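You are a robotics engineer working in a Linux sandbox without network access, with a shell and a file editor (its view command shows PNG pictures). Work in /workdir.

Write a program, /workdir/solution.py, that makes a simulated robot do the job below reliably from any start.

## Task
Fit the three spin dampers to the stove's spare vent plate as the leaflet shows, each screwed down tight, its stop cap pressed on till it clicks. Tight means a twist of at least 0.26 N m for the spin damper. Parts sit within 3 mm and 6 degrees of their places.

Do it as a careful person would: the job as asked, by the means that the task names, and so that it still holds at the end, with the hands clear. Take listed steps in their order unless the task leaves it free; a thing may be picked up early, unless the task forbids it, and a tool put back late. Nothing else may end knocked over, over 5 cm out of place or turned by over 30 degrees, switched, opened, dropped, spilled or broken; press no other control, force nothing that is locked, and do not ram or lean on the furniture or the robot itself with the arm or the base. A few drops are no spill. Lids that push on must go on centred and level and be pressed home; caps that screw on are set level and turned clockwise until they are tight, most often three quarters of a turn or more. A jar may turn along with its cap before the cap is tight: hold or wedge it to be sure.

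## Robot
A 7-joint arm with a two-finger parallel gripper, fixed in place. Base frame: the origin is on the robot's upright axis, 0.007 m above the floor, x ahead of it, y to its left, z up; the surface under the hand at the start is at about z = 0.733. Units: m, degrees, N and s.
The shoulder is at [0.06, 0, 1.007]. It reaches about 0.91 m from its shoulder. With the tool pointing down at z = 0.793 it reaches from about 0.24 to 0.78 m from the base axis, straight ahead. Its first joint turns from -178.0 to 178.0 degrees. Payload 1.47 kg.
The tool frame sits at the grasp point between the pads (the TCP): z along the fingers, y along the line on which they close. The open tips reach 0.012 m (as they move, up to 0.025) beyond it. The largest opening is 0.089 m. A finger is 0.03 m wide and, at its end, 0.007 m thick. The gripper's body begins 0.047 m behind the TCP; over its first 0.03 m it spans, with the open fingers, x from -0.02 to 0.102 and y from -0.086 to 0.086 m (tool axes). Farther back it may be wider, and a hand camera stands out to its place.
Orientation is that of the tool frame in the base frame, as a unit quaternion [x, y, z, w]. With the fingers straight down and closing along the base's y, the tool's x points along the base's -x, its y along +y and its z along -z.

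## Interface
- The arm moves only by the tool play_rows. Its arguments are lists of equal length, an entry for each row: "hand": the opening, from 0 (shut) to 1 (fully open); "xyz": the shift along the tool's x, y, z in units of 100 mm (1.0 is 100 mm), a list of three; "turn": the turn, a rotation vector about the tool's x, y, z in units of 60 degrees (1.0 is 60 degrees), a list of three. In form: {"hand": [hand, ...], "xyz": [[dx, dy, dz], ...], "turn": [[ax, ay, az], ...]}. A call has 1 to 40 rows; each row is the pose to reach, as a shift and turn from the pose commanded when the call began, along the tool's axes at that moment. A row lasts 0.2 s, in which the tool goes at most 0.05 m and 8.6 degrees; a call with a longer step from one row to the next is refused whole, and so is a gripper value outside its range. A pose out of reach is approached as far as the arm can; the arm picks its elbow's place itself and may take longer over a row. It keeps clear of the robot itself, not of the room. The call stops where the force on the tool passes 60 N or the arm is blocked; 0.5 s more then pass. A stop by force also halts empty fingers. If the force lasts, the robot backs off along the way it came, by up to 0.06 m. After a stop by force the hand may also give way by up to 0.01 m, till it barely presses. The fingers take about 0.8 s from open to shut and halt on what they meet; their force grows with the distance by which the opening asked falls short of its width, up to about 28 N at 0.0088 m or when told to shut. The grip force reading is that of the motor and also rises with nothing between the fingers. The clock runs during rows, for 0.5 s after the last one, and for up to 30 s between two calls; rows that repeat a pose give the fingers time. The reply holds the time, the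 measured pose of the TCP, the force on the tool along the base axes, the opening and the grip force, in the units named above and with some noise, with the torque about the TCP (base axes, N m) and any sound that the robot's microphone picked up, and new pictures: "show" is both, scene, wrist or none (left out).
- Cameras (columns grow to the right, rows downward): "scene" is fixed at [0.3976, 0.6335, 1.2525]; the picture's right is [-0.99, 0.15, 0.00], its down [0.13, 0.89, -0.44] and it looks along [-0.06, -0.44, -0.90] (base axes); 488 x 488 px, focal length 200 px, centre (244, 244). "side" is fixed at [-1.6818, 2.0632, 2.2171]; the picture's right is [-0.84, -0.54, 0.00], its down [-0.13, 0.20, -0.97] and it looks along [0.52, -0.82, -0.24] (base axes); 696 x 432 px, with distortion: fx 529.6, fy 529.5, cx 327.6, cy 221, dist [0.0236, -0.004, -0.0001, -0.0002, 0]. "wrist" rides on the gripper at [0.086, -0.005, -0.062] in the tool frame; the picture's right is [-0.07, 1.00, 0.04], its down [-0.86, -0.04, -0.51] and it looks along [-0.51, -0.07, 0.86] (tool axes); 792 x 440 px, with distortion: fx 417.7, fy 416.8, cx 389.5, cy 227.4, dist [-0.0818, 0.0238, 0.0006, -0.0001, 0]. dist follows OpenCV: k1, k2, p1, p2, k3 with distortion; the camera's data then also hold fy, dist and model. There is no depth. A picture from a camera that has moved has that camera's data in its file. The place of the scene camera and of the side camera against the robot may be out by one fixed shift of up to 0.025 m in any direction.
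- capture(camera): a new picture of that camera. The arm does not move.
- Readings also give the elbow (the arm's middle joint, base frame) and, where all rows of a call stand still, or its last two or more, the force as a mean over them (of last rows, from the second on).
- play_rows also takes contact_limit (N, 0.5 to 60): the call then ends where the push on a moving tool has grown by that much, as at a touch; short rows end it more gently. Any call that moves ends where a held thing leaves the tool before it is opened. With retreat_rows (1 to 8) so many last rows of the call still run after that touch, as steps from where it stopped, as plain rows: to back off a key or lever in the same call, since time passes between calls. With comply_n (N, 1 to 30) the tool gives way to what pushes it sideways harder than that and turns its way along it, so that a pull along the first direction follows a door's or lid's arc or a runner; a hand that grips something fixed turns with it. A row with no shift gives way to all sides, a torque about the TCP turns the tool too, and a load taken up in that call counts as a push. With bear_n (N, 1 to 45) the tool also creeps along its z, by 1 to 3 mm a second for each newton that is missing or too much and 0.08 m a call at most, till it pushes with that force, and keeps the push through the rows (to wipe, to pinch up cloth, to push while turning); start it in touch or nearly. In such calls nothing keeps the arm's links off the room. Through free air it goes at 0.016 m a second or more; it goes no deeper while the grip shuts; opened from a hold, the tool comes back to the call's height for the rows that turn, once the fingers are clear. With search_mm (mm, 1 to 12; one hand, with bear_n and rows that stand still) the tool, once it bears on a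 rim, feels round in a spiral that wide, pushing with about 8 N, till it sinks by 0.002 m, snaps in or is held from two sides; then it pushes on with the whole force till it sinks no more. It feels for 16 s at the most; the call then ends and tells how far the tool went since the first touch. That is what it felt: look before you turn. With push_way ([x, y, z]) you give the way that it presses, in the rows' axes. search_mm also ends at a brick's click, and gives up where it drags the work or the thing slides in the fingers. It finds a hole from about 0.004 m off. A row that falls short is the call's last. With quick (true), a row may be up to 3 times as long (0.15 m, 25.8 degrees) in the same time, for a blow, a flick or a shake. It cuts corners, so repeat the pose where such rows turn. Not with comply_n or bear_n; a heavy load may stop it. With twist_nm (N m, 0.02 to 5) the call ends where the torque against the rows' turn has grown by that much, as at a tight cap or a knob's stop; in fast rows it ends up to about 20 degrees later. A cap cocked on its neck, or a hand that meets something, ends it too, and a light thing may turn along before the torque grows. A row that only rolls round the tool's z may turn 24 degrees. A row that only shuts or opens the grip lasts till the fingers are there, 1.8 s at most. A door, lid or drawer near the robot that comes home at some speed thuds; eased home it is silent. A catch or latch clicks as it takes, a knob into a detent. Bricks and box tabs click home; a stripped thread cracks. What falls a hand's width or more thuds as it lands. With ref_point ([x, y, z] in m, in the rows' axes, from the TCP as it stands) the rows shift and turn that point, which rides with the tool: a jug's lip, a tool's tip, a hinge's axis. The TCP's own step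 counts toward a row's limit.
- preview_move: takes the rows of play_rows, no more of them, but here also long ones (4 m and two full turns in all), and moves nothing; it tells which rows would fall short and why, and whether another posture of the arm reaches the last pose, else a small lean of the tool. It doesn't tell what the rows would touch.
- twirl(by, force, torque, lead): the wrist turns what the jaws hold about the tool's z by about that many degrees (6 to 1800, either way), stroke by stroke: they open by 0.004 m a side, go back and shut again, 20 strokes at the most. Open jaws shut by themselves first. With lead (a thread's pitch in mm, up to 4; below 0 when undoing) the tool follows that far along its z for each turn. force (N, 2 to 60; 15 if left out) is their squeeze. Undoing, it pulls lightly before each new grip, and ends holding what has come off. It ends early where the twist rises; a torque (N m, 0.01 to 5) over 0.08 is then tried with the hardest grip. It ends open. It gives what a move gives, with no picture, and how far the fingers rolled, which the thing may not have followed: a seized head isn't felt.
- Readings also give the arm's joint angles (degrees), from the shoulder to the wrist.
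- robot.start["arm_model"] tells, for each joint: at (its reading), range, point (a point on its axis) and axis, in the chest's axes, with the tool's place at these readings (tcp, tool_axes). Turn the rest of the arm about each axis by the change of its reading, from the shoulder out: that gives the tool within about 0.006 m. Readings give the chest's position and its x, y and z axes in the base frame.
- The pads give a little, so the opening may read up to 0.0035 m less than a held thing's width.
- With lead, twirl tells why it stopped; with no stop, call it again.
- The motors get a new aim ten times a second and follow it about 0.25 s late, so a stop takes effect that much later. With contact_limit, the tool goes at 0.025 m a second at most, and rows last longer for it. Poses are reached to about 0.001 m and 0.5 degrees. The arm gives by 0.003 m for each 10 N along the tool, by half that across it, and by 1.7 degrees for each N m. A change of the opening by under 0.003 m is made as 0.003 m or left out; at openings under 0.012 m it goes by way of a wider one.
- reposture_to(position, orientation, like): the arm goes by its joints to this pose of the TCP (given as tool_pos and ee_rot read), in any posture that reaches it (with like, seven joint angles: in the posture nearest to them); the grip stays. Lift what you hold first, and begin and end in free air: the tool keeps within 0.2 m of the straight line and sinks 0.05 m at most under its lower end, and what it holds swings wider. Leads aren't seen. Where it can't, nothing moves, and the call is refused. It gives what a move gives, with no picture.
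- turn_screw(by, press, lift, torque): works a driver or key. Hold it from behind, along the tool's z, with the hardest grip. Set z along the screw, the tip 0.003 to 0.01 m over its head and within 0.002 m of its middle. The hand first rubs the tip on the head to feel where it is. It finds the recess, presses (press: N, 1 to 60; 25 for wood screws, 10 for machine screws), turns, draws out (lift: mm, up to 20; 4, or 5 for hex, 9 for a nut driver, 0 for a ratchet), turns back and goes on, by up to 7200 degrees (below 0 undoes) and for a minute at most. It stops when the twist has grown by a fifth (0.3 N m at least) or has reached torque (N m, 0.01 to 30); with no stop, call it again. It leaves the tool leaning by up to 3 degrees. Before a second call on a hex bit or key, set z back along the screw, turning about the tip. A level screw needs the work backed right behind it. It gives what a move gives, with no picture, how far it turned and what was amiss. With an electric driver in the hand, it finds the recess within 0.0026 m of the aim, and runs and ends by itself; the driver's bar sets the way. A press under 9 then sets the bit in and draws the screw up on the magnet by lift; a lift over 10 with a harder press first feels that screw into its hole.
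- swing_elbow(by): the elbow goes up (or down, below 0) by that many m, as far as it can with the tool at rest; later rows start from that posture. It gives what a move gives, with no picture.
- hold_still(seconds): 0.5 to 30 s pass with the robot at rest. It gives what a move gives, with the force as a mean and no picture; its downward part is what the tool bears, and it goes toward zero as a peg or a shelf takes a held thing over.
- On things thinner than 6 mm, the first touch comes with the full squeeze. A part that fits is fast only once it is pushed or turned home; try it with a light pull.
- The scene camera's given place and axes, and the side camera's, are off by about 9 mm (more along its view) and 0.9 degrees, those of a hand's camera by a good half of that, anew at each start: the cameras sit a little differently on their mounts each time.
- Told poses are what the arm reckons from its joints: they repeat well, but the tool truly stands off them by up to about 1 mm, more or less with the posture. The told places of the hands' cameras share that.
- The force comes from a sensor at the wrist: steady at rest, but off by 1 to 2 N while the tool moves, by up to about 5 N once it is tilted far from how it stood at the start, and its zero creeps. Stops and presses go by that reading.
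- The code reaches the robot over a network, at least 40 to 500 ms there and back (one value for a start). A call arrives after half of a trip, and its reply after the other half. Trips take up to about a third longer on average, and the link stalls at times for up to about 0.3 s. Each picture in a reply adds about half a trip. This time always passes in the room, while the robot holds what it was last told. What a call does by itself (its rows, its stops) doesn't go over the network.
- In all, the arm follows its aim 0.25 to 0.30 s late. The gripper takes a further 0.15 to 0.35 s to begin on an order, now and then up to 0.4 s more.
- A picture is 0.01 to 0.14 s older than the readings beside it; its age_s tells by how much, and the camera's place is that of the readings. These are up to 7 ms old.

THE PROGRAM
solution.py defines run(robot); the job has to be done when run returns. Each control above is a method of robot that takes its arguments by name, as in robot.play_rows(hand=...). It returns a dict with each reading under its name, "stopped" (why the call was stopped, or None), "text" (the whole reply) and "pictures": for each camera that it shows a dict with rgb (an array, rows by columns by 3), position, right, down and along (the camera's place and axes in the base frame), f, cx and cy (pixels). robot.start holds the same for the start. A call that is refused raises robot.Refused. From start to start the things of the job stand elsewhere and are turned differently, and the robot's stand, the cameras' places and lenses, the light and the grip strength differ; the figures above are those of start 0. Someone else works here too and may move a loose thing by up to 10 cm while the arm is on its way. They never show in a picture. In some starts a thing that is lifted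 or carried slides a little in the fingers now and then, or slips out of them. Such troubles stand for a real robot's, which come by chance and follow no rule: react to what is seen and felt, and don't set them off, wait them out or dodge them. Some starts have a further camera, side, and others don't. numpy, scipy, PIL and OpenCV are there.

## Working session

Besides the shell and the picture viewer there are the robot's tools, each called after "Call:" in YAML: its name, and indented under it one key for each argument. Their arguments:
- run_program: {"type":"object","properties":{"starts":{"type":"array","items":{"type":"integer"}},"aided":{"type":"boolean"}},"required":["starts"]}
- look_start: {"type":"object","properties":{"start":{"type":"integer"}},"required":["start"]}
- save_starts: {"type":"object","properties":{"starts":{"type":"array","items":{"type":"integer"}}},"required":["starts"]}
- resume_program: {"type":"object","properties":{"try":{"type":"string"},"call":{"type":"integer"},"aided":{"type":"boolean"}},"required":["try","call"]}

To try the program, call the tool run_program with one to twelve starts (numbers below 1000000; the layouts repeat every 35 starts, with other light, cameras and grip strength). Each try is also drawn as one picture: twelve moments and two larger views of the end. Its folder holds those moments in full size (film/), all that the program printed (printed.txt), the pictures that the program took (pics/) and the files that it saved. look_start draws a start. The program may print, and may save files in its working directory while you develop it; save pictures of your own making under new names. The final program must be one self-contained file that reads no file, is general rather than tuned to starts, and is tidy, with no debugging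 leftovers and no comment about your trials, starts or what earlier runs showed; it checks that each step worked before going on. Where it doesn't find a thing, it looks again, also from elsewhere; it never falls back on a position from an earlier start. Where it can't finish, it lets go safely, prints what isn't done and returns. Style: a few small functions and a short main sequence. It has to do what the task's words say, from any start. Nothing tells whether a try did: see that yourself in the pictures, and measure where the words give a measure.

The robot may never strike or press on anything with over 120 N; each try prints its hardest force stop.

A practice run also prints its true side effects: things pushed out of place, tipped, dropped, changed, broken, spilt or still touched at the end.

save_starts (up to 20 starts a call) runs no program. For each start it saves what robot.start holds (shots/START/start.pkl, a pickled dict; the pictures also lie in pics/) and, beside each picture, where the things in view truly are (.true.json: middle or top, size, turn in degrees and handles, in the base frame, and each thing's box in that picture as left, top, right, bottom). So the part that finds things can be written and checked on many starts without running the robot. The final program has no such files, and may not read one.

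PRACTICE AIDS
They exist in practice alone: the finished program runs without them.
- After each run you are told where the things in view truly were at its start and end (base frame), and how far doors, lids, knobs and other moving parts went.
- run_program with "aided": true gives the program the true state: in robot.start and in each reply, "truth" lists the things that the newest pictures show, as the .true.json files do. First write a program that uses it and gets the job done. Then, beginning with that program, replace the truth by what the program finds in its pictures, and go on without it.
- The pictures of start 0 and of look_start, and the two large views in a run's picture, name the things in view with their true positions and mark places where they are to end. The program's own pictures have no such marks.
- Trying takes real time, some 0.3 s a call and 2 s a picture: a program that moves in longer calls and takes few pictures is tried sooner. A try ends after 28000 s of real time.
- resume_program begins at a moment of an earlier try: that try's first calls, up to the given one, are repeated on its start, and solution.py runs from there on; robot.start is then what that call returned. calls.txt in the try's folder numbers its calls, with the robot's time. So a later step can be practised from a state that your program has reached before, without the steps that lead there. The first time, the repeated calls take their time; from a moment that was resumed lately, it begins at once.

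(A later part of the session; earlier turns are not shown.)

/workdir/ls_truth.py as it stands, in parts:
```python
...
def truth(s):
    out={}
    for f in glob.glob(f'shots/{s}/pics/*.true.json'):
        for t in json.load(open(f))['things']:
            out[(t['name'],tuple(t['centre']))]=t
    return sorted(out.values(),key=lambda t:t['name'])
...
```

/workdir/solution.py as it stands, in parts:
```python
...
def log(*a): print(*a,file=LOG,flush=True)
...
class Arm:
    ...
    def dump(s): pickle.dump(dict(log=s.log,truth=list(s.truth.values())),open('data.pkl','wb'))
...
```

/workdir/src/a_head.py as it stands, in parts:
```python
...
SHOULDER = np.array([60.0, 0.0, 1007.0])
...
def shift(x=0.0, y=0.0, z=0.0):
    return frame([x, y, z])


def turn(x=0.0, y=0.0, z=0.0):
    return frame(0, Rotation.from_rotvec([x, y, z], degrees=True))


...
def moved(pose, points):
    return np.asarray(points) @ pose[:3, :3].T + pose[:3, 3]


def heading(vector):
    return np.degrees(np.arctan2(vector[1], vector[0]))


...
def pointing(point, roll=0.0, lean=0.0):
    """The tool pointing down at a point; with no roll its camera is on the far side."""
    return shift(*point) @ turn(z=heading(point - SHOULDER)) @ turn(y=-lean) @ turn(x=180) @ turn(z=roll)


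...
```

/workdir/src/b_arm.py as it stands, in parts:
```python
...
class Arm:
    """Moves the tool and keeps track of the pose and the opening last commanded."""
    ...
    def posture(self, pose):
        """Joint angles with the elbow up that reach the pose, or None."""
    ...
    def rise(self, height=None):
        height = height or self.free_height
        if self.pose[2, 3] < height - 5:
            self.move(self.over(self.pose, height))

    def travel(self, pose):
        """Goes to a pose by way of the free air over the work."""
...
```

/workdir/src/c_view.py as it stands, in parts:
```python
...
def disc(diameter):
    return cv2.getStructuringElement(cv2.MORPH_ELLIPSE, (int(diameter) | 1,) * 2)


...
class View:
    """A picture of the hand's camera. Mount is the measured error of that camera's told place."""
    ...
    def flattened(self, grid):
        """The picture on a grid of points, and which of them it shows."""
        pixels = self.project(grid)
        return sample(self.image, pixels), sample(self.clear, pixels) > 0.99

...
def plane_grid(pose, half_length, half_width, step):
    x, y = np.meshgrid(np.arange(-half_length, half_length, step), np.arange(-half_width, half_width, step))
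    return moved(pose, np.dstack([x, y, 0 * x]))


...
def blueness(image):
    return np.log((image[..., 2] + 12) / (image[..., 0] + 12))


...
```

View /workdir/pics/a.png

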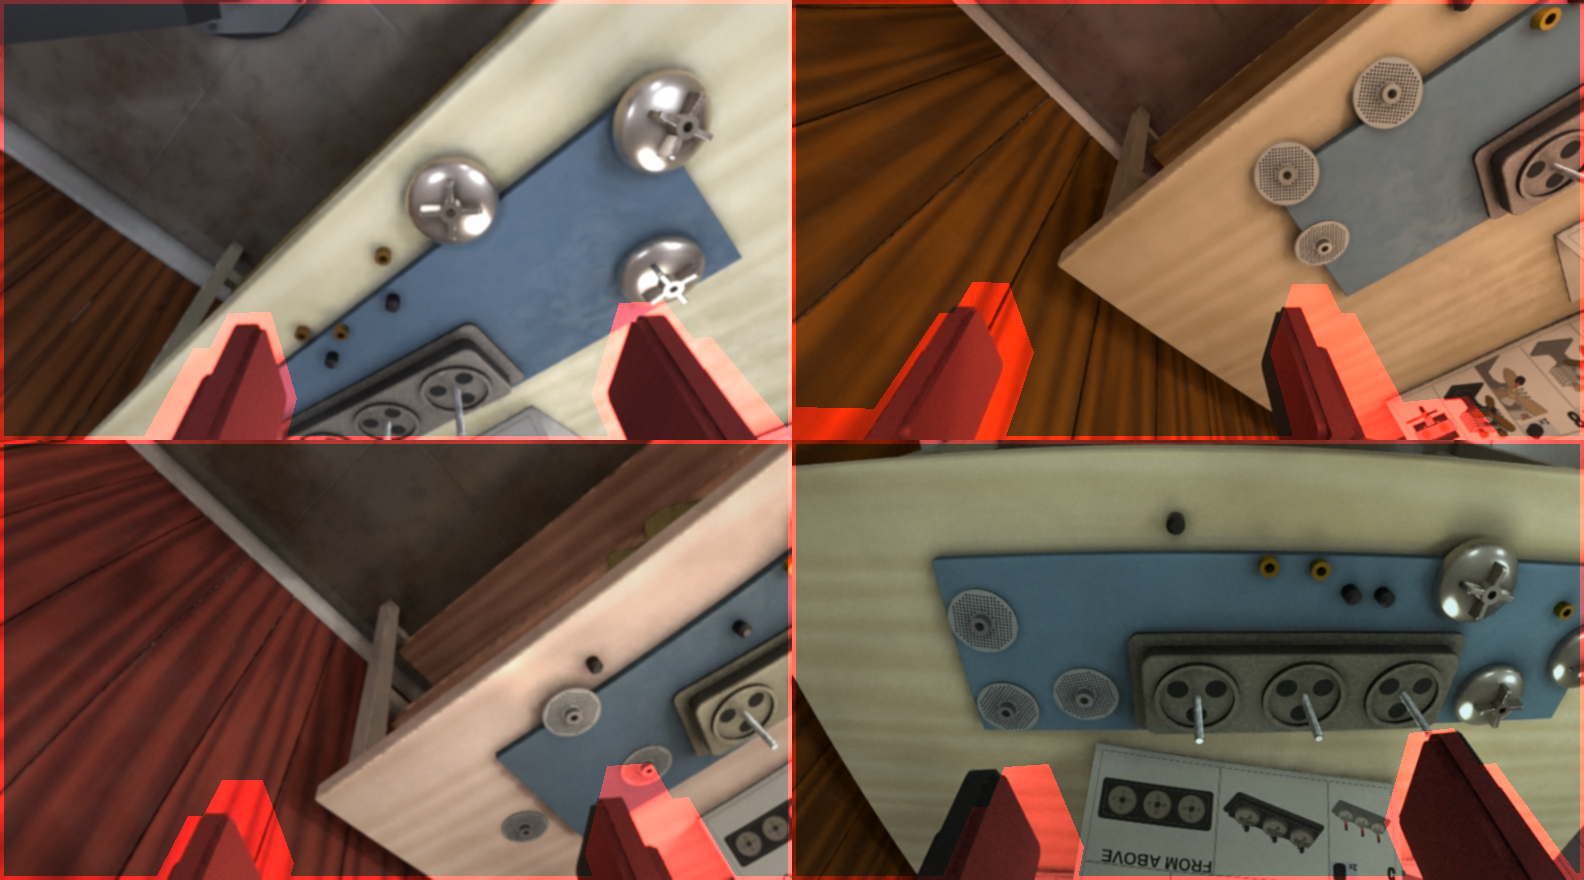

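```bash
cd /workdir && cat > src/x_collect.py <<'E'
import pickle, traceback
def run(robot):
    arm = Arm(robot); log=[]; truth={}
    def snap(pose, tag):
        try: arm.travel(pose)
        except Exception as e:
            print(tag if isinstance(tag,str) else tag[0], repr(e)[:40]); return
        r=robot.capture(camera='wrist'); pic=dict(r['pictures']['wrist']); pic['rgb']=cv2.imencode('.png',pic['rgb'])[1]
        log.append(dict(tag=tag,pic=pic,tool=arm.measured,width=arm.width,truth=r.get('truth',[]),joints=arm.reply['joint angles']))
        note(r)
    def note(r):
        for t in r.get('truth',[]):
            if not any(k[0]==t['name'] and norm(np.subtract(k[1],t['centre']))<0.01 for k in truth): truth[(t['name'],tuple(t['centre']))]=t
    def things(n): return [t for t in truth.values() if t['name']==n]
    def around(point, height, rolls, tag):
        for roll in rolls:
            poses=(pointing(point,roll,lean)@shift(z=-height) for lean in range(0,50,5))
            snap(next(p for p in poses if arm.posture(p) is not None),tag)
    try:
        note(robot.start)
        v=View(robot.start['pictures']['wrist'],arm.measured,arm.width); camera=inv(arm.measured)@v.told
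        grid=plane_grid(shift(60,0,740),800,800,5); im,shown=v.flattened(grid); r=norm((grid-SHOULDER)[...,:2],axis=2)
        b=cv2.erode(np.where(shown&(r>380)&(r<750),blueness(im),-9).astype(np.float32),disc(7))
        az=heading(grid[b>b.max()-.08].mean(0)-SHOULDER)
        snap(pointing(moved(shift(60)@turn(z=az),[440,0,1150]),0,42),'over')
        pl=things('vent plate')[0]; z=pl['foot_top_z'][0]*1000; arm.free_height=z+170
        plate=shift(*np.multiply(pl['centre'][:2],1000),z+26)@turn(z=pl['yaw'])
        around(moved(plate,[0,-25,0]),145,(-120,120,0),'plate')
        for roll,lean in ((90,25),(0,40)): snap(pointing(moved(plate,[0,-60,130]),roll,lean),'plate')
        for x in (-250,0,250):
            snap(plate@shift(x,-85,375)@turn(x=180)@inv(camera),'survey')
        parts=[t for n in ('spark screen','brass collar','stop cap','spin damper') for t in things(n)]
        parts.sort(key=lambda t:heading(np.multiply(t['centre'],1000)-SHOULDER))
        for t in parts:
            q=np.multiply(t['centre'],1000); q[2]=z+(16 if 'damper' in t['name'] else 5); x=moved(inv(plate),q)[0]
            around(q,125,(-150,-75,0) if x>280 else (150,75,0) if x<-280 else (-110,110,0),(t['name'],t['centre']))
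        arm.rise()
    except Exception: print(traceback.format_exc()[-300:])
    pickle.dump(dict(log=log,truth=list(truth.values()),start={k:v for k,v in robot.start.items() if k!='pictures'}),open('data.pkl','wb'))
E
cat src/a_head.py src/b_arm.py src/c_view.py src/x_collect.py > solution.py
```

```text
(no output)
```

Call:
run_program:
  starts: [8,18,20]
  aided: true

```text
start 8: the program ran to its end; ended at 187 s after 118 calls; force stops 0; side effects: none; picture: runs/013_start8/film.png
truly, at the start (base frame, m): vent plate middle [0.472, 0.477, 0.796], turned -49.0 degrees; spark screen middle [0.563, 0.121, 0.76], turned -173.0 degrees; spark screen middle [0.481, 0.204, 0.757], turned 180.0 degrees; spark screen middle [0.651, 0.182, 0.76], turned -165.0 degrees; brass collar middle [0.41, 0.325, 0.76], turned -150.0 degrees; spin damper middle [0.146, 0.641, 0.771], turned -140.0 degrees; spin damper middle [0.338, 0.65, 0.771], turned 115.0 degrees; stop cap middle [0.391, 0.346, 0.763], turned 158.0 degrees; spin damper middle [0.184, 0.763, 0.766], turned -34.0 degrees; stop cap middle [0.401, 0.249, 0.751], turned -54.0 degrees
truly, at the end (base frame, m): vent plate middle [0.472, 0.477, 0.796], turned -49.0 degrees; spark screen middle [0.563, 0.121, 0.76], turned -173.0 degrees; brass collar middle [0.227, 0.511, 0.751], turned -51.0 degrees; spark screen middle [0.481, 0.204, 0.757], turned 180.0 degrees; brass collar middle [0.355, 0.452, 0.76], turned -178.0 degrees; spark screen middle [0.651, 0.182, 0.76], turned -165.0 degrees; brass collar middle [0.41, 0.325, 0.76], turned -150.0 degrees; spin damper middle [0.146, 0.641, 0.771], turned -140.0 degrees; stop cap middle [0.323, 0.427, 0.763], turned -106.0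 degrees; spin damper middle [0.338, 0.65, 0.771], turned 115.0 degrees; stop cap middle [0.391, 0.346, 0.763], turned 158.0 degrees; spin damper middle [0.184, 0.763, 0.766], turned -34.0 degrees; stop cap middle [0.401, 0.249, 0.751], turned -54.0 degrees; damper parts board middle [0.427, 0.456, 0.749], turned -50.0 degrees; damper leaflet middle [0.568, 0.741, 0.876], turned -45.0 degrees

start 18: the program ran to its end; ended at 234 s after 118 calls; force stops 0; side effects: none; picture: runs/013_start18/film.png
truly, at the start (base frame, m): vent plate middle [0.59, 0.291, 0.801], turned -58.0 degrees; spark screen middle [0.644, 0.002, 0.764], turned -8.0 degrees; spark screen middle [0.737, 0.112, 0.764], turned 143.0 degrees; brass collar middle [0.476, 0.224, 0.763], turned 158.0 degrees; spark screen middle [0.852, -0.035, 0.752], turned 22.0 degrees; spin damper middle [0.342, 0.355, 0.772], turned 31.0 degrees; stop cap middle [0.435, 0.231, 0.755], turned 123.0 degrees; spin damper middle [0.419, 0.541, 0.775], turned -179.0 degrees; stop cap middle [0.545, 0.18, 0.767], turned 156.0 degrees; spin damper middle [0.29, 0.51, 0.775], turned -66.0 degrees; stop cap middle [0.585, 0.023, 0.755], turned 139.0 degrees
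truly, at the end (base frame, m): vent plate middle [0.59, 0.291, 0.801], turned -58.0 degrees; spark screen middle [0.644, 0.002, 0.764], turned -8.0 degrees; brass collar middle [0.38, 0.583, 0.763], turned 37.0 degrees; spark screen middle [0.737, 0.112, 0.764], turned 143.0 degrees; brass collar middle [0.476, 0.224, 0.763], turned 158.0 degrees; spark screen middle [0.852, -0.035, 0.752], turned 22.0 degrees; brass collar middle [0.44, 0.277, 0.763], turned -168.0 degrees; spin damper middle [0.342, 0.355, 0.772], turned 31.0 degrees; stop cap middle [0.435, 0.231, 0.755], turned 123.0 degrees; spin damper middle [0.419, 0.541, 0.775], turned -179.0 degrees; spin damper middle [0.29, 0.51, 0.775], turned -66.0 degrees; damper parts board middle [0.559, 0.277, 0.753], turned -52.0 degrees
truly, parts that move: brown mailer right outer wall turns from 90 (shut) to 0 (open) degrees: -0 at the start, -0 to -0 on the way, -0 at the end; brown mailer right front ear turns from 90 (shut) to 0 (open) degrees: -0 at the start, -0 to -0 on the way, -0 at the end; brown mailer right inner wall turns from 90 (shut) to 0 (open) degrees: 0 at the start, 0 to 0 on the way, 0 at the end; brown mailer front wall turns from 90 (shut) to 0 (open) degrees: 0 at the start, 0 to 0 on the way, 0 at the end; brown mailer left inner wall turns from 90 (shut) to 0 (open) degrees: 0 at the start, 0 to 0 on the way, 0 at the end; brown mailer left outer wall turns from 90 (shut) to 0 (open) degrees: -0 at the start, -0 to -0 on the way, -0 at the end

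start 20: the program ran to its end; ended at 223 s after 120 calls; force stops 0; side effects: none; picture: runs/013_start20/film.png
truly, at the start (base frame, m): vent plate middle [0.571, 0.456, 0.793], turned -42.0 degrees; spark screen middle [0.652, 0.186, 0.753], turned -147.0 degrees; spark screen middle [0.815, 0.217, 0.753], turned -14.0 degrees; brass collar middle [0.47, 0.392, 0.753], turned -162.0 degrees; spark screen middle [0.755, 0.101, 0.753], turned -51.0 degrees; brass collar middle [0.492, 0.36, 0.753], turned -115.0 degrees; spin damper middle [0.335, 0.499, 0.765], turned 19.0 degrees; stop cap middle [0.52, 0.322, 0.757], turned -156.0 degrees; spin damper middle [0.402, 0.608, 0.765], turned 148.0 degrees; stop cap middle [0.396, 0.418, 0.757], turned -111.0 degrees; spin damper middle [0.315, 0.699, 0.765], turned 105.0 degrees; stop cap middle [0.588, 0.281, 0.757], turned 135.0 degrees
truly, at the end (base frame, m): vent plate middle [0.571, 0.456, 0.793], turned -42.0 degrees; spark screen middle [0.652, 0.186, 0.753], turned -147.0 degrees; brass collar middle [0.299, 0.616, 0.753], turned -98.0 degrees; spark screen middle [0.815, 0.217, 0.753], turned -14.0 degrees; brass collar middle [0.47, 0.392, 0.753], turned -162.0 degrees; spark screen middle [0.755, 0.101, 0.753], turned -51.0 degrees; brass collar middle [0.492, 0.36, 0.753], turned -115.0 degrees; spin damper middle [0.335, 0.499, 0.765], turned 19.0 degrees; stop cap middle [0.52, 0.322, 0.757], turned -156.0 degrees; spin damper middle [0.402, 0.608, 0.765], turned 148.0 degrees; spin damper middle [0.315, 0.699, 0.765], turned 105.0 degrees; damper parts board middle [0.545, 0.426, 0.742], turned -42.0 degrees; damper leaflet middle [0.69, 0.619, 0.869], turned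 -43.0 degrees
truly, parts that move: brown mailer front wall turns from 90 (shut) to 0 (open) degrees: 0 at the start, 0 to 0 on the way, 0 at the end; brown mailer right outer wall turns from 90 (shut) to 0 (open) degrees: -0 at the start, -0 to -0 on the way, -0 at the end; brown mailer right inner wall turns from 90 (shut) to 0 (open) degrees: 0 at the start, 0 to 0 on the way, 0 at the end; brown mailer left inner wall turns from 90 (shut) to 0 (open) degrees: 0 at the start, 0 to 0 on the way, 0 at the end; brown mailer left outer wall turns from 90 (shut) to 0 (open) degrees: -0 at the start, -0 to -0 on the way, -0 at the end
```

Call:
run_program:
  starts: [0,1,5,7,12,15,17,22,26,33]
  aided: true

```text
start 0: the program ran to its end; ended at 187 s after 118 calls; force stops 0; side effects: none; picture: runs/014_start0/film.png
truly, at the start (base frame, m): vent plate middle [0.597, 0.336, 0.786], turned -53.0 degrees; spark screen middle [0.658, 0.098, 0.75], turned 48.0 degrees; brass collar middle [0.377, 0.345, 0.738], turned -140.0 degrees; spark screen middle [0.748, 0.178, 0.75], turned -86.0 degrees; brass collar middle [0.48, 0.248, 0.738], turned -16.0 degrees; spark screen middle [0.824, 0.104, 0.75], turned -117.0 degrees; brass collar middle [0.467, 0.295, 0.75], turned -114.0 degrees; spin damper middle [0.316, 0.408, 0.756], turned 94.0 degrees; stop cap middle [0.425, 0.352, 0.753], turned 51.0 degrees; spin damper middle [0.397, 0.608, 0.761], turned -135.0 degrees; stop cap middle [0.508, 0.279, 0.753], turned -124.0 degrees; spin damper middle [0.25, 0.576, 0.758], turned 66.0 degrees; damper parts board middle [0.565, 0.332, 0.739], turned -48.0 degrees
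truly, at the end (base frame, m): vent plate middle [0.597, 0.336, 0.786], turned -53.0 degrees; spark screen middle [0.658, 0.098, 0.75], turned 48.0 degrees; brass collar middle [0.377, 0.345, 0.738], turned -140.0 degrees; spark screen middle [0.748, 0.178, 0.75], turned -86.0 degrees; brass collar middle [0.48, 0.248, 0.738], turned -16.0 degrees; spark screen middle [0.824, 0.104, 0.75], turned -117.0 degrees; brass collar middle [0.467, 0.295, 0.75], turned -114.0 degrees; spin damper middle [0.316, 0.408, 0.756], turned 94.0 degrees; stop cap middle [0.425, 0.352, 0.753], turned 51.0 degrees; spin damper middle [0.397, 0.608, 0.761], turned -135.0 degrees; stop cap middle [0.508, 0.279, 0.753], turned -124.0 degrees; spin damper middle [0.25, 0.576, 0.758], turned 66.0 degrees; damper parts board middle [0.565, 0.332, 0.739], turned -48.0 degrees

start 1: the program ran to its end; ended at 196 s after 118 calls; force stops 0; side effects: none; picture: runs/014_start1/film.png
truly, at the start (base frame, m): vent plate middle [0.484, 0.387, 0.788], turned -58.0 degrees; spark screen middle [0.583, 0.146, 0.752], turned -101.0 degrees; brass collar middle [0.31, 0.441, 0.751], turned 24.0 degrees; spark screen middle [0.657, 0.226, 0.752], turned 159.0 degrees; brass collar middle [0.423, 0.29, 0.751], turned -18.0 degrees; brass collar middle [0.446, 0.253, 0.751], turned 142.0 degrees; spin damper middle [0.174, 0.485, 0.759], turned -180.0 degrees; stop cap middle [0.373, 0.376, 0.755], turned 104.0 degrees; spin damper middle [0.345, 0.566, 0.763], turned -105.0 degrees; stop cap middle [0.288, 0.316, 0.743], turned -48.0 degrees; spin damper middle [0.277, 0.65, 0.763], turned -34.0 degrees; damper parts board middle [0.466, 0.354, 0.741], turned -49.0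 degrees
truly, at the end (base frame, m): vent plate middle [0.484, 0.387, 0.788], turned -58.0 degrees; spark screen middle [0.583, 0.146, 0.752], turned -101.0 degrees; brass collar middle [0.31, 0.441, 0.751], turned 24.0 degrees; spark screen middle [0.657, 0.226, 0.752], turned 159.0 degrees; brass collar middle [0.423, 0.29, 0.751], turned -18.0 degrees; brass collar middle [0.446, 0.253, 0.751], turned 142.0 degrees; spin damper middle [0.174, 0.485, 0.759], turned -180.0 degrees; stop cap middle [0.373, 0.376, 0.755], turned 104.0 degrees; spin damper middle [0.345, 0.566, 0.763], turned -105.0 degrees; stop cap middle [0.288, 0.316, 0.743], turned -48.0 degrees; spin damper middle [0.277, 0.65, 0.763], turned -34.0 degrees; stop cap middle [0.487, 0.18, 0.755], turned -159.0 degrees; damper parts board middle [0.466, 0.354, 0.741], turned -49.0 degrees
truly, parts that move: brown mailer front wall turns from 90 (shut) to 0 (open) degrees: 0 at the start, 0 to 0 on the way, 0 at the end; brown mailer back wall turns from 90 (shut) to 0 (open) degrees: -0 at the start, -0 to -0 on the way, -0 at the end; brown mailer right inner wall turns from 90 (shut) to 0 (open) degrees: 0 at the start, 0 to 0 on the way, 0 at the end; brown mailer right front ear turns from 90 (shut) to 0 (open) degrees: -0 at the start, -0 to -0 on the way, -0 at the end; brown mailer right outer wall turns from 90 (shut) to 0 (open) degrees: -0 at the start, -0 to -0 on the way, -0 at the end; brown mailer left front ear turns from 90 (shut) to 0 (open) degrees: -0 at the start, -0 to -0 on the way, -0 at the end; brown mailer left outer wall turns from 90 (shut) to 0 (open) degrees: -0 at the start, -0 to -0 on the way, -0 at the end; brown mailer left inner wall turns from 90 (shut) to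 0 (open) degrees: 0 at the start, 0 to 0 on the way, 0 at the end

start 5: the program ran to its end; ended at 192 s after 118 calls; force stops 0; side effects: none; picture: runs/014_start5/film.png
truly, at the start (base frame, m): vent plate middle [0.481, 0.458, 0.803], turned -50.0 degrees; spark screen middle [0.582, 0.15, 0.766], turned -118.0 degrees; spark screen middle [0.63, 0.283, 0.766], turned -148.0 degrees; brass collar middle [0.337, 0.367, 0.758], turned 28.0 degrees; spark screen middle [0.727, 0.231, 0.766], turned -8.0 degrees; brass collar middle [0.344, 0.404, 0.766], turned 130.0 degrees; spin damper middle [0.185, 0.507, 0.773], turned -22.0 degrees; stop cap middle [0.436, 0.305, 0.769], turned 35.0 degrees; spin damper middle [0.333, 0.606, 0.777], turned 120.0 degrees; stop cap middle [0.42, 0.282, 0.758], turned -13.0 degrees; spin damper middle [0.22, 0.693, 0.777], turned 134.0 degrees; stop cap middle [0.502, 0.278, 0.769], turned -113.0 degrees; damper parts board middle [0.449, 0.424, 0.755], turned -46.0 degrees
truly, at the end (base frame, m): vent plate middle [0.481, 0.458, 0.803], turned -50.0 degrees; spark screen middle [0.582, 0.15, 0.766], turned -118.0 degrees; brass collar middle [0.252, 0.431, 0.754], turned -5.0 degrees; spark screen middle [0.63, 0.283, 0.766], turned -148.0 degrees; spark screen middle [0.727, 0.231, 0.766], turned -8.0 degrees; spin damper middle [0.185, 0.507, 0.773], turned -22.0 degrees; stop cap middle [0.436, 0.305, 0.769], turned 35.0 degrees; spin damper middle [0.333, 0.606, 0.777], turned 120.0 degrees; spin damper middle [0.22, 0.693, 0.777], turned 134.0 degrees; stop cap middle [0.502, 0.278, 0.769], turned -113.0 degrees; damper parts board middle [0.449, 0.424, 0.755], turned -46.0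 degrees; damper leaflet middle [0.62, 0.677, 0.882], turned -40.0 degrees
truly, parts that move: brown mailer left outer wall turns from 90 (shut) to 0 (open) degrees: -0 at the start, -0 to -0 on the way, -0 at the end; brown mailer front wall turns from 90 (shut) to 0 (open) degrees: 0 at the start, 0 to 0 on the way, 0 at the end; brown mailer left front ear turns from 90 (shut) to 0 (open) degrees: -0 at the start, -0 to -0 on the way, -0 at the end; brown mailer right outer wall turns from 90 (shut) to 0 (open) degrees: -0 at the start, -0 to -0 on the way, -0 at the end; brown mailer left inner wall turns from 90 (shut) to 0 (open) degrees: -0 at the start, -0 to -0 on the way, -0 at the end; brown mailer left back ear turns from 90 (shut) to 0 (open) degrees: 0 at the start, 0 to 0 on the way, 0 at the end

start 7: the program ran to its end; ended at 203 s after 118 calls; force stops 0; side effects: none; picture: runs/014_start7/film.png
truly, at the start (base frame, m): vent plate middle [0.597, 0.414, 0.806], turned -50.0 degrees; spark screen middle [0.713, 0.108, 0.765], turned 98.0 degrees; brass collar middle [0.368, 0.383, 0.753], turned 161.0 degrees; spark screen middle [0.656, 0.18, 0.765], turned 105.0 degrees; brass collar middle [0.49, 0.332, 0.765], turned -61.0 degrees; spark screen middle [0.817, 0.146, 0.765], turned -99.0 degrees; brass collar middle [0.52, 0.315, 0.765], turned -135.0 degrees; spin damper middle [0.317, 0.495, 0.777], turned -128.0 degrees; stop cap middle [0.451, 0.338, 0.757], turned 108.0 degrees; spin damper middle [0.452, 0.594, 0.777], turned 141.0 degrees; stop cap middle [0.5, 0.36, 0.769], turned -129.0 degrees; spin damper middle [0.342, 0.655, 0.777], turned 25.0 degrees; stop cap middle [0.59, 0.258, 0.769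], turned 115.0 degrees
truly, at the end (base frame, m): vent plate middle [0.597, 0.414, 0.806], turned -50.0 degrees; spark screen middle [0.713, 0.108, 0.765], turned 98.0 degrees; brass collar middle [0.368, 0.383, 0.753], turned 161.0 degrees; spark screen middle [0.656, 0.18, 0.765], turned 105.0 degrees; spark screen middle [0.817, 0.146, 0.765], turned -99.0 degrees; brass collar middle [0.52, 0.315, 0.765], turned -135.0 degrees; spin damper middle [0.317, 0.495, 0.777], turned -128.0 degrees; spin damper middle [0.452, 0.594, 0.777], turned 141.0 degrees; stop cap middle [0.5, 0.36, 0.769], turned -129.0 degrees; spin damper middle [0.342, 0.655, 0.777], turned 25.0 degrees; stop cap middle [0.59, 0.258, 0.769], turned 115.0 degrees; damper leaflet middle [0.679, 0.652, 0.88], turned -40.0 degrees; damper parts board middle [0.563, 0.395, 0.754], turned -45.0 degrees
truly, parts that move: brown mailer right outer wall turns from 90 (shut) to 0 (open) degrees: -0 at the start, -0 to -0 on the way, -0 at the end; brown mailer right front ear turns from 90 (shut) to 0 (open) degrees: -0 at the start, -0 to -0 on the way, -0 at the end; brown mailer right inner wall turns from 90 (shut) to 0 (open) degrees: 0 at the start, 0 to 0 on the way, 0 at the end; brown mailer front wall turns from 90 (shut) to 0 (open) degrees: 0 at the start, 0 to 0 on the way, 0 at the end; brown mailer left front ear turns from 90 (shut) to 0 (open) degrees: -0 at the start, -0 to -0 on the way, -0 at the end; brown mailer left outer wall turns from 90 (shut) to 0 (open) degrees: -0 at the start, -0 to -0 on the way, -0 at the end; brown mailer left inner wall turns from 90 (shut) to 0 (open) degrees: 0 at the start, 0 to 0 on the way, 0 at the end; brown mailer left lid wing turns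 from 90 (shut) to 0 (open) degrees: 0 at the start, 0 to 0 on the way, 0 at the end

start 12: the program ran to its end; ended at 205 s after 118 calls; force stops 0; side effects: none; picture: runs/014_start12/film.png
truly, at the start (base frame, m): vent plate middle [0.407, 0.425, 0.803], turned -59.0 degrees; spark screen middle [0.486, 0.186, 0.765], turned 176.0 degrees; brass collar middle [0.219, 0.481, 0.765], turned -145.0 degrees; spark screen middle [0.562, 0.231, 0.765], turned 19.0 degrees; brass collar middle [0.28, 0.344, 0.753], turned 141.0 degrees; spark screen middle [0.642, 0.136, 0.765], turned 33.0 degrees; brass collar middle [0.248, 0.385, 0.753], turned -72.0 degrees; spin damper middle [0.129, 0.523, 0.773], turned -178.0 degrees; stop cap middle [0.354, 0.25, 0.757], turned 164.0 degrees; spin damper middle [0.248, 0.578, 0.776], turned 150.0 degrees; stop cap middle [0.314, 0.36, 0.768], turned -20.0 degrees; spin damper middle [0.102, 0.669, 0.774], turned 127.0 degrees; stop cap middle [0.396, 0.158, 0.757], turned -121.0 degrees; damper parts board middle [0.396, 0.391, 0.754], turned -52.0 degrees
truly, at the end (base frame, m): vent plate middle [0.407, 0.425, 0.803], turned -59.0 degrees; spark screen middle [0.486, 0.186, 0.765], turned 176.0 degrees; brass collar middle [0.219, 0.481, 0.765], turned -145.0 degrees; spark screen middle [0.562, 0.231, 0.765], turned 19.0 degrees; spark screen middle [0.642, 0.136, 0.765], turned 33.0 degrees; brass collar middle [0.248, 0.385, 0.753], turned -72.0 degrees; spin damper middle [0.129, 0.523, 0.773], turned -178.0 degrees; spin damper middle [0.248, 0.578, 0.776], turned 150.0 degrees; spin damper middle [0.102, 0.669, 0.774], turned 127.0 degrees; damper parts board middle [0.396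, 0.391, 0.754], turned -52.0 degrees; damper leaflet middle [0.545, 0.665, 0.881], turned -42.0 degrees
truly, parts that move: brown mailer left front ear turns from 90 (shut) to 0 (open) degrees: -0 at the start, -0 to -0 on the way, -0 at the end; brown mailer left outer wall turns from 90 (shut) to 0 (open) degrees: -0 at the start, -0 to -0 on the way, -0 at the end; brown mailer left inner wall turns from 90 (shut) to 0 (open) degrees: -0 at the start, -0 to -0 on the way, -0 at the end; brown mailer front wall turns from 90 (shut) to 0 (open) degrees: 0 at the start, 0 to 0 on the way, 0 at the end

start 15: the program ran to its end; ended at 206 s after 118 calls; force stops 0; side effects: none; picture: runs/014_start15/film.png
truly, at the start (base frame, m): vent plate middle [0.397, 0.433, 0.796], turned -43.0 degrees; spark screen middle [0.455, 0.156, 0.756], turned -121.0 degrees; brass collar middle [0.216, 0.398, 0.747], turned 105.0 degrees; spark screen middle [0.573, 0.266, 0.759], turned -116.0 degrees; brass collar middle [0.355, 0.265, 0.75], turned 117.0 degrees; spark screen middle [0.646, 0.209, 0.759], turned 6.0 degrees; brass collar middle [0.279, 0.348, 0.747], turned 50.0 degrees; spin damper middle [0.188, 0.527, 0.77], turned 139.0 degrees; stop cap middle [0.256, 0.378, 0.751], turned 130.0 degrees; spin damper middle [0.24, 0.645, 0.77], turned 157.0 degrees; stop cap middle [0.288, 0.415, 0.762], turned -17.0 degrees; spin damper middle [0.133, 0.624, 0.77], turned -32.0 degrees; stop cap middle [0.484, 0.246, 0.762], turned 171.0 degrees
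truly, at the end (base frame, m): vent plate middle [0.397, 0.433, 0.796], turned -43.0 degrees; spark screen middle [0.455, 0.156, 0.756], turned -121.0 degrees; brass collar middle [0.216, 0.398, 0.747], turned 105.0 degrees; spark screen middle [0.573, 0.266, 0.759], turned -116.0 degrees; spark screen middle [0.646, 0.209, 0.759], turned 6.0 degrees; brass collar middle [0.279, 0.348, 0.747], turned 50.0 degrees; spin damper middle [0.188, 0.527, 0.77], turned 139.0 degrees; stop cap middle [0.256, 0.378, 0.751], turned 130.0 degrees; spin damper middle [0.24, 0.645, 0.77], turned 157.0 degrees; spin damper middle [0.133, 0.624, 0.77], turned -32.0 degrees; stop cap middle [0.484, 0.246, 0.762], turned 171.0 degrees; damper parts board middle [0.386, 0.411, 0.748], turned -48.0 degrees
truly, parts that move: brown mailer front wall turns from 90 (shut) to 0 (open) degrees: 0 at the start, 0 to 0 on the way, 0 at the end; brown mailer left front ear turns from 90 (shut) to 0 (open) degrees: -0 at the start, -0 to -0 on the way, -0 at the end; brown mailer right inner wall turns from 90 (shut) to 0 (open) degrees: 0 at the start, 0 to 0 on the way, 0 at the end; brown mailer right front ear turns from 90 (shut) to 0 (open) degrees: -0 at the start, -0 to -0 on the way, -0 at the end; brown mailer right outer wall turns from 90 (shut) to 0 (open) degrees: -0 at the start, -0 to -0 on the way, -0 at the end; brown mailer left outer wall turns from 90 (shut) to 0 (open) degrees: -0 at the start, -0 to -0 on the way, -0 at the end; brown mailer left inner wall turns from 90 (shut) to 0 (open) degrees: 0 at the start, 0 to 0 on the way, 0 at the end

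start 17: the program ran to its end; ended at 211 s after 118 calls; force stops 0; side effects: none; picture: runs/014_start17/film.png
truly, at the start (base frame, m): vent plate middle [0.517, 0.331, 0.789], turned -50.0 degrees; spark screen middle [0.603, 0.105, 0.753], turned -175.0 degrees; brass collar middle [0.308, 0.397, 0.752], turned 99.0 degrees; spark screen middle [0.782, 0.066, 0.75], turned 91.0 degrees; brass collar middle [0.417, 0.234, 0.752], turned -3.0 degrees; spark screen middle [0.696, 0.009, 0.753], turned -154.0 degrees; brass collar middle [0.439, 0.291, 0.752], turned -74.0 degrees; spin damper middle [0.186, 0.486, 0.76], turned -50.0 degrees; stop cap middle [0.48, 0.156, 0.755], turned 153.0 degrees; spin damper middle [0.385, 0.525, 0.763], turned -77.0 degrees; stop cap middle [0.397, 0.198, 0.743], turned 19.0 degrees; spin damper middle [0.29, 0.657, 0.758], turned -52.0 degrees; stop cap middle [0.507, 0.085, 0.744], turned 101.0 degrees
truly, at the end (base frame, m): vent plate middle [0.517, 0.331, 0.789], turned -50.0 degrees; spark screen middle [0.603, 0.105, 0.753], turned -175.0 degrees; brass collar middle [0.308, 0.397, 0.752], turned 99.0 degrees; brass collar middle [0.417, 0.234, 0.752], turned -3.0 degrees; spark screen middle [0.696, 0.009, 0.753], turned -154.0 degrees; brass collar middle [0.439, 0.291, 0.752], turned -74.0 degrees; spin damper middle [0.186, 0.486, 0.76], turned -50.0 degrees; stop cap middle [0.48, 0.156, 0.755], turned 153.0 degrees; spin damper middle [0.385, 0.525, 0.763], turned -77.0 degrees; stop cap middle [0.397, 0.198, 0.743], turned 19.0 degrees; spin damper middle [0.29, 0.657, 0.758], turned -52.0 degrees; stop cap middle [0.507, 0.085, 0.744], turned 101.0 degrees; damper parts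 board middle [0.488, 0.306, 0.741], turned -50.0 degrees
truly, parts that move: brown mailer front wall turns from 90 (shut) to 0 (open) degrees: 0 at the start, 0 to 0 on the way, 0 at the end; brown mailer left front ear turns from 90 (shut) to 0 (open) degrees: -0 at the start, -0 to -0 on the way, -0 at the end; brown mailer left outer wall turns from 90 (shut) to 0 (open) degrees: -0 at the start, -0 to -0 on the way, -0 at the end; brown mailer left inner wall turns from 90 (shut) to 0 (open) degrees: 0 at the start, 0 to 0 on the way, 0 at the end

start 22: the program ran to its end; ended at 195 s after 118 calls; force stops 0; side effects: none; picture: runs/014_start22/film.png
truly, at the start (base frame, m): vent plate middle [0.481, 0.378, 0.803], turned -41.0 degrees; spark screen middle [0.636, 0.119, 0.764], turned -3.0 degrees; spark screen middle [0.661, 0.234, 0.764], turned -66.0 degrees; brass collar middle [0.302, 0.342, 0.755], turned -35.0 degrees; spark screen middle [0.739, 0.182, 0.764], turned 29.0 degrees; brass collar middle [0.373, 0.328, 0.763], turned -178.0 degrees; spin damper middle [0.172, 0.457, 0.772], turned 127.0 degrees; stop cap middle [0.409, 0.267, 0.767], turned -76.0 degrees; spin damper middle [0.303, 0.559, 0.775], turned 132.0 degrees; stop cap middle [0.409, 0.324, 0.767], turned -171.0 degrees; spin damper middle [0.27, 0.664, 0.775], turned 79.0 degrees; stop cap middle [0.582, 0.164, 0.767], turned 42.0 degrees
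truly, at the end (base frame, m): vent plate middle [0.481, 0.378, 0.803], turned -41.0 degrees; spark screen middle [0.636, 0.119, 0.764], turned -3.0 degrees; brass collar middle [0.235, 0.384, 0.752], turned -72.0 degrees; spark screen middle [0.661, 0.234, 0.764], turned -66.0 degrees; brass collar middle [0.302, 0.342, 0.755], turned -35.0 degrees; spark screen middle [0.739, 0.182, 0.764], turned 29.0 degrees; brass collar middle [0.373, 0.328, 0.763], turned -178.0 degrees; spin damper middle [0.172, 0.457, 0.772], turned 127.0 degrees; stop cap middle [0.409, 0.267, 0.767], turned -76.0 degrees; spin damper middle [0.303, 0.559, 0.775], turned 132.0 degrees; stop cap middle [0.409, 0.324, 0.767], turned -171.0 degrees; spin damper middle [0.27, 0.664, 0.775], turned 79.0 degrees; damper parts board middle [0.453, 0.367, 0.752], turned -42.0 degrees
truly, parts that move: brown mailer front wall turns from 90 (shut) to 0 (open) degrees: 0 at the start, 0 to 0 on the way, 0 at the end; brown mailer right inner wall turns from 90 (shut) to 0 (open) degrees: 0 at the start, 0 to 0 on the way, 0 at the end; brown mailer right front ear turns from 90 (shut) to 0 (open) degrees: -0 at the start, -0 to -0 on the way, -0 at the end; brown mailer right outer wall turns from 90 (shut) to 0 (open) degrees: -0 at the start, -0 to -0 on the way, -0 at the end; brown mailer left front ear turns from 90 (shut) to 0 (open) degrees: -0 at the start, -0 to -0 on the way, -0 at the end; brown mailer left outer wall turns from 90 (shut) to 0 (open) degrees: -0 at the start, -0 to -0 on the way, -0 at the end; brown mailer left inner wall turns from 90 (shut) to 0 (open) degrees: 0 at the start, 0 to 0 on the way, 0 at the end; brown mailer left back ear turns from 90 (shut) to 0 (open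) degrees: 0 at the start, 0 to 0 on the way, 0 at the end

start 26: the program ran to its end; ended at 206 s after 118 calls; force stops 0; side effects: none; picture: runs/014_start26/film.png
truly, at the start (base frame, m): vent plate middle [0.624, -0.077, 0.788], turned -95.0 degrees; spark screen middle [0.516, -0.399, 0.748], turned -14.0 degrees; brass collar middle [0.556, 0.225, 0.747], turned 138.0 degrees; spark screen middle [0.619, -0.313, 0.748], turned 96.0 degrees; brass collar middle [0.491, -0.063, 0.747], turned 124.0 degrees; spark screen middle [0.628, -0.408, 0.748], turned 134.0 degrees; brass collar middle [0.484, -0.112, 0.747], turned 117.0 degrees; spin damper middle [0.516, 0.103, 0.76], turned 75.0 degrees; stop cap middle [0.524, 0.005, 0.751], turned 80.0 degrees; spin damper middle [0.669, 0.165, 0.76], turned 91.0 degrees; stop cap middle [0.519, -0.03, 0.751], turned -149.0 degrees; spin damper middle [0.623, 0.281, 0.76], turned -81.0 degrees; stop cap middle [0.439, -0.194, 0.739], turned 90.0 degrees; damper parts board middle [0.587, -0.073, 0.736], turned -95.0 degrees
truly, at the end (base frame, m): vent plate middle [0.624, -0.077, 0.788], turned -95.0 degrees; spark screen middle [0.516, -0.399, 0.748], turned -14.0 degrees; brass collar middle [0.556, 0.225, 0.747], turned 138.0 degrees; spark screen middle [0.628, -0.408, 0.748], turned 134.0 degrees; spin damper middle [0.516, 0.103, 0.76], turned 75.0 degrees; spin damper middle [0.669, 0.165, 0.76], turned 91.0 degrees; spin damper middle [0.623, 0.281, 0.76], turned -81.0 degrees; damper parts board middle [0.587, -0.073, 0.736], turned -95.0 degrees
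truly, parts that move: brown mailer front wall turns from 90 (shut) to 0 (open) degrees: 0 at the start, 0 to 0 on the way, 0 at the end; brown mailer left front ear turns from 90 (shut) to 0 (open) degrees: -0 at the start, -0 to -0 on the way, -0 at the end; brown mailer right inner wall turns from 90 (shut) to 0 (open) degrees: 0 at the start, 0 to 0 on the way, 0 at the end; brown mailer right outer wall turns from 90 (shut) to 0 (open) degrees: -0 at the start, -0 to -0 on the way, -0 at the end; brown mailer left outer wall turns from 90 (shut) to 0 (open) degrees: -0 at the start, -0 to -0 on the way, -0 at the end; brown mailer left inner wall turns from 90 (shut) to 0 (open) degrees: 0 at the start, 0 to 0 on the way, 0 at the end

start 33: the program ran to its end; ended at 191 s after 118 calls; force stops 0; side effects: none; picture: runs/014_start33/film.png
truly, at the start (base frame, m): vent plate middle [0.45, 0.385, 0.806], turned -51.0 degrees; spark screen middle [0.485, 0.157, 0.766], turned 107.0 degrees; spark screen middle [0.569, 0.085, 0.766], turned -175.0 degrees; brass collar middle [0.427, 0.242, 0.766], turned -24.0 degrees; spark screen middle [0.652, 0.155, 0.766], turned 34.0 degrees; spin damper middle [0.142, 0.519, 0.778], turned 118.0 degrees; stop cap middle [0.362, 0.256, 0.77], turned 91.0 degrees; spin damper middle [0.281, 0.576, 0.778], turned 119.0 degrees; stop cap middle [0.28, 0.301, 0.759], turned 113.0 degrees; spin damper middle [0.172, 0.693, 0.773], turned 69.0 degrees; stop cap middle [0.318, 0.258, 0.758], turned 178.0 degrees; damper parts board middle [0.403, 0.359, 0.755], turned -50.0 degrees
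truly, at the end (base frame, m): vent plate middle [0.45, 0.385, 0.806], turned -51.0 degrees; spark screen middle [0.485, 0.157, 0.766], turned 107.0 degrees; brass collar middle [0.204, 0.553, 0.766], turned -92.0 degrees; spark screen middle [0.569, 0.085, 0.766], turned -175.0 degrees; brass collar middle [0.427, 0.242, 0.766], turned -24.0 degrees; spark screen middle [0.652, 0.155, 0.766], turned 34.0 degrees; brass collar middle [0.238, 0.357, 0.758], turned 127.0 degrees; spin damper middle [0.142, 0.519, 0.778], turned 118.0 degrees; stop cap middle [0.362, 0.256, 0.77], turned 91.0 degrees; spin damper middle [0.281, 0.576, 0.778], turned 119.0 degrees; spin damper middle [0.172, 0.693, 0.773], turned 69.0 degrees; stop cap middle [0.318, 0.258, 0.758], turned 178.0 degrees; damper parts board middle [0.403, 0.359, 0.755], turned -50.0 degrees
truly, parts that move: brown mailer front wall turns from 90 (shut) to 0 (open) degrees: 0 at the start, 0 to 0 on the way, 0 at the end; brown mailer left outer wall turns from 90 (shut) to 0 (open) degrees: -0 at the start, -0 to -0 on the way, -0 at the end; brown mailer left inner wall turns from 90 (shut) to 0 (open) degrees: -0 at the start, -0 to -0 on the way, -0 at the end
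```

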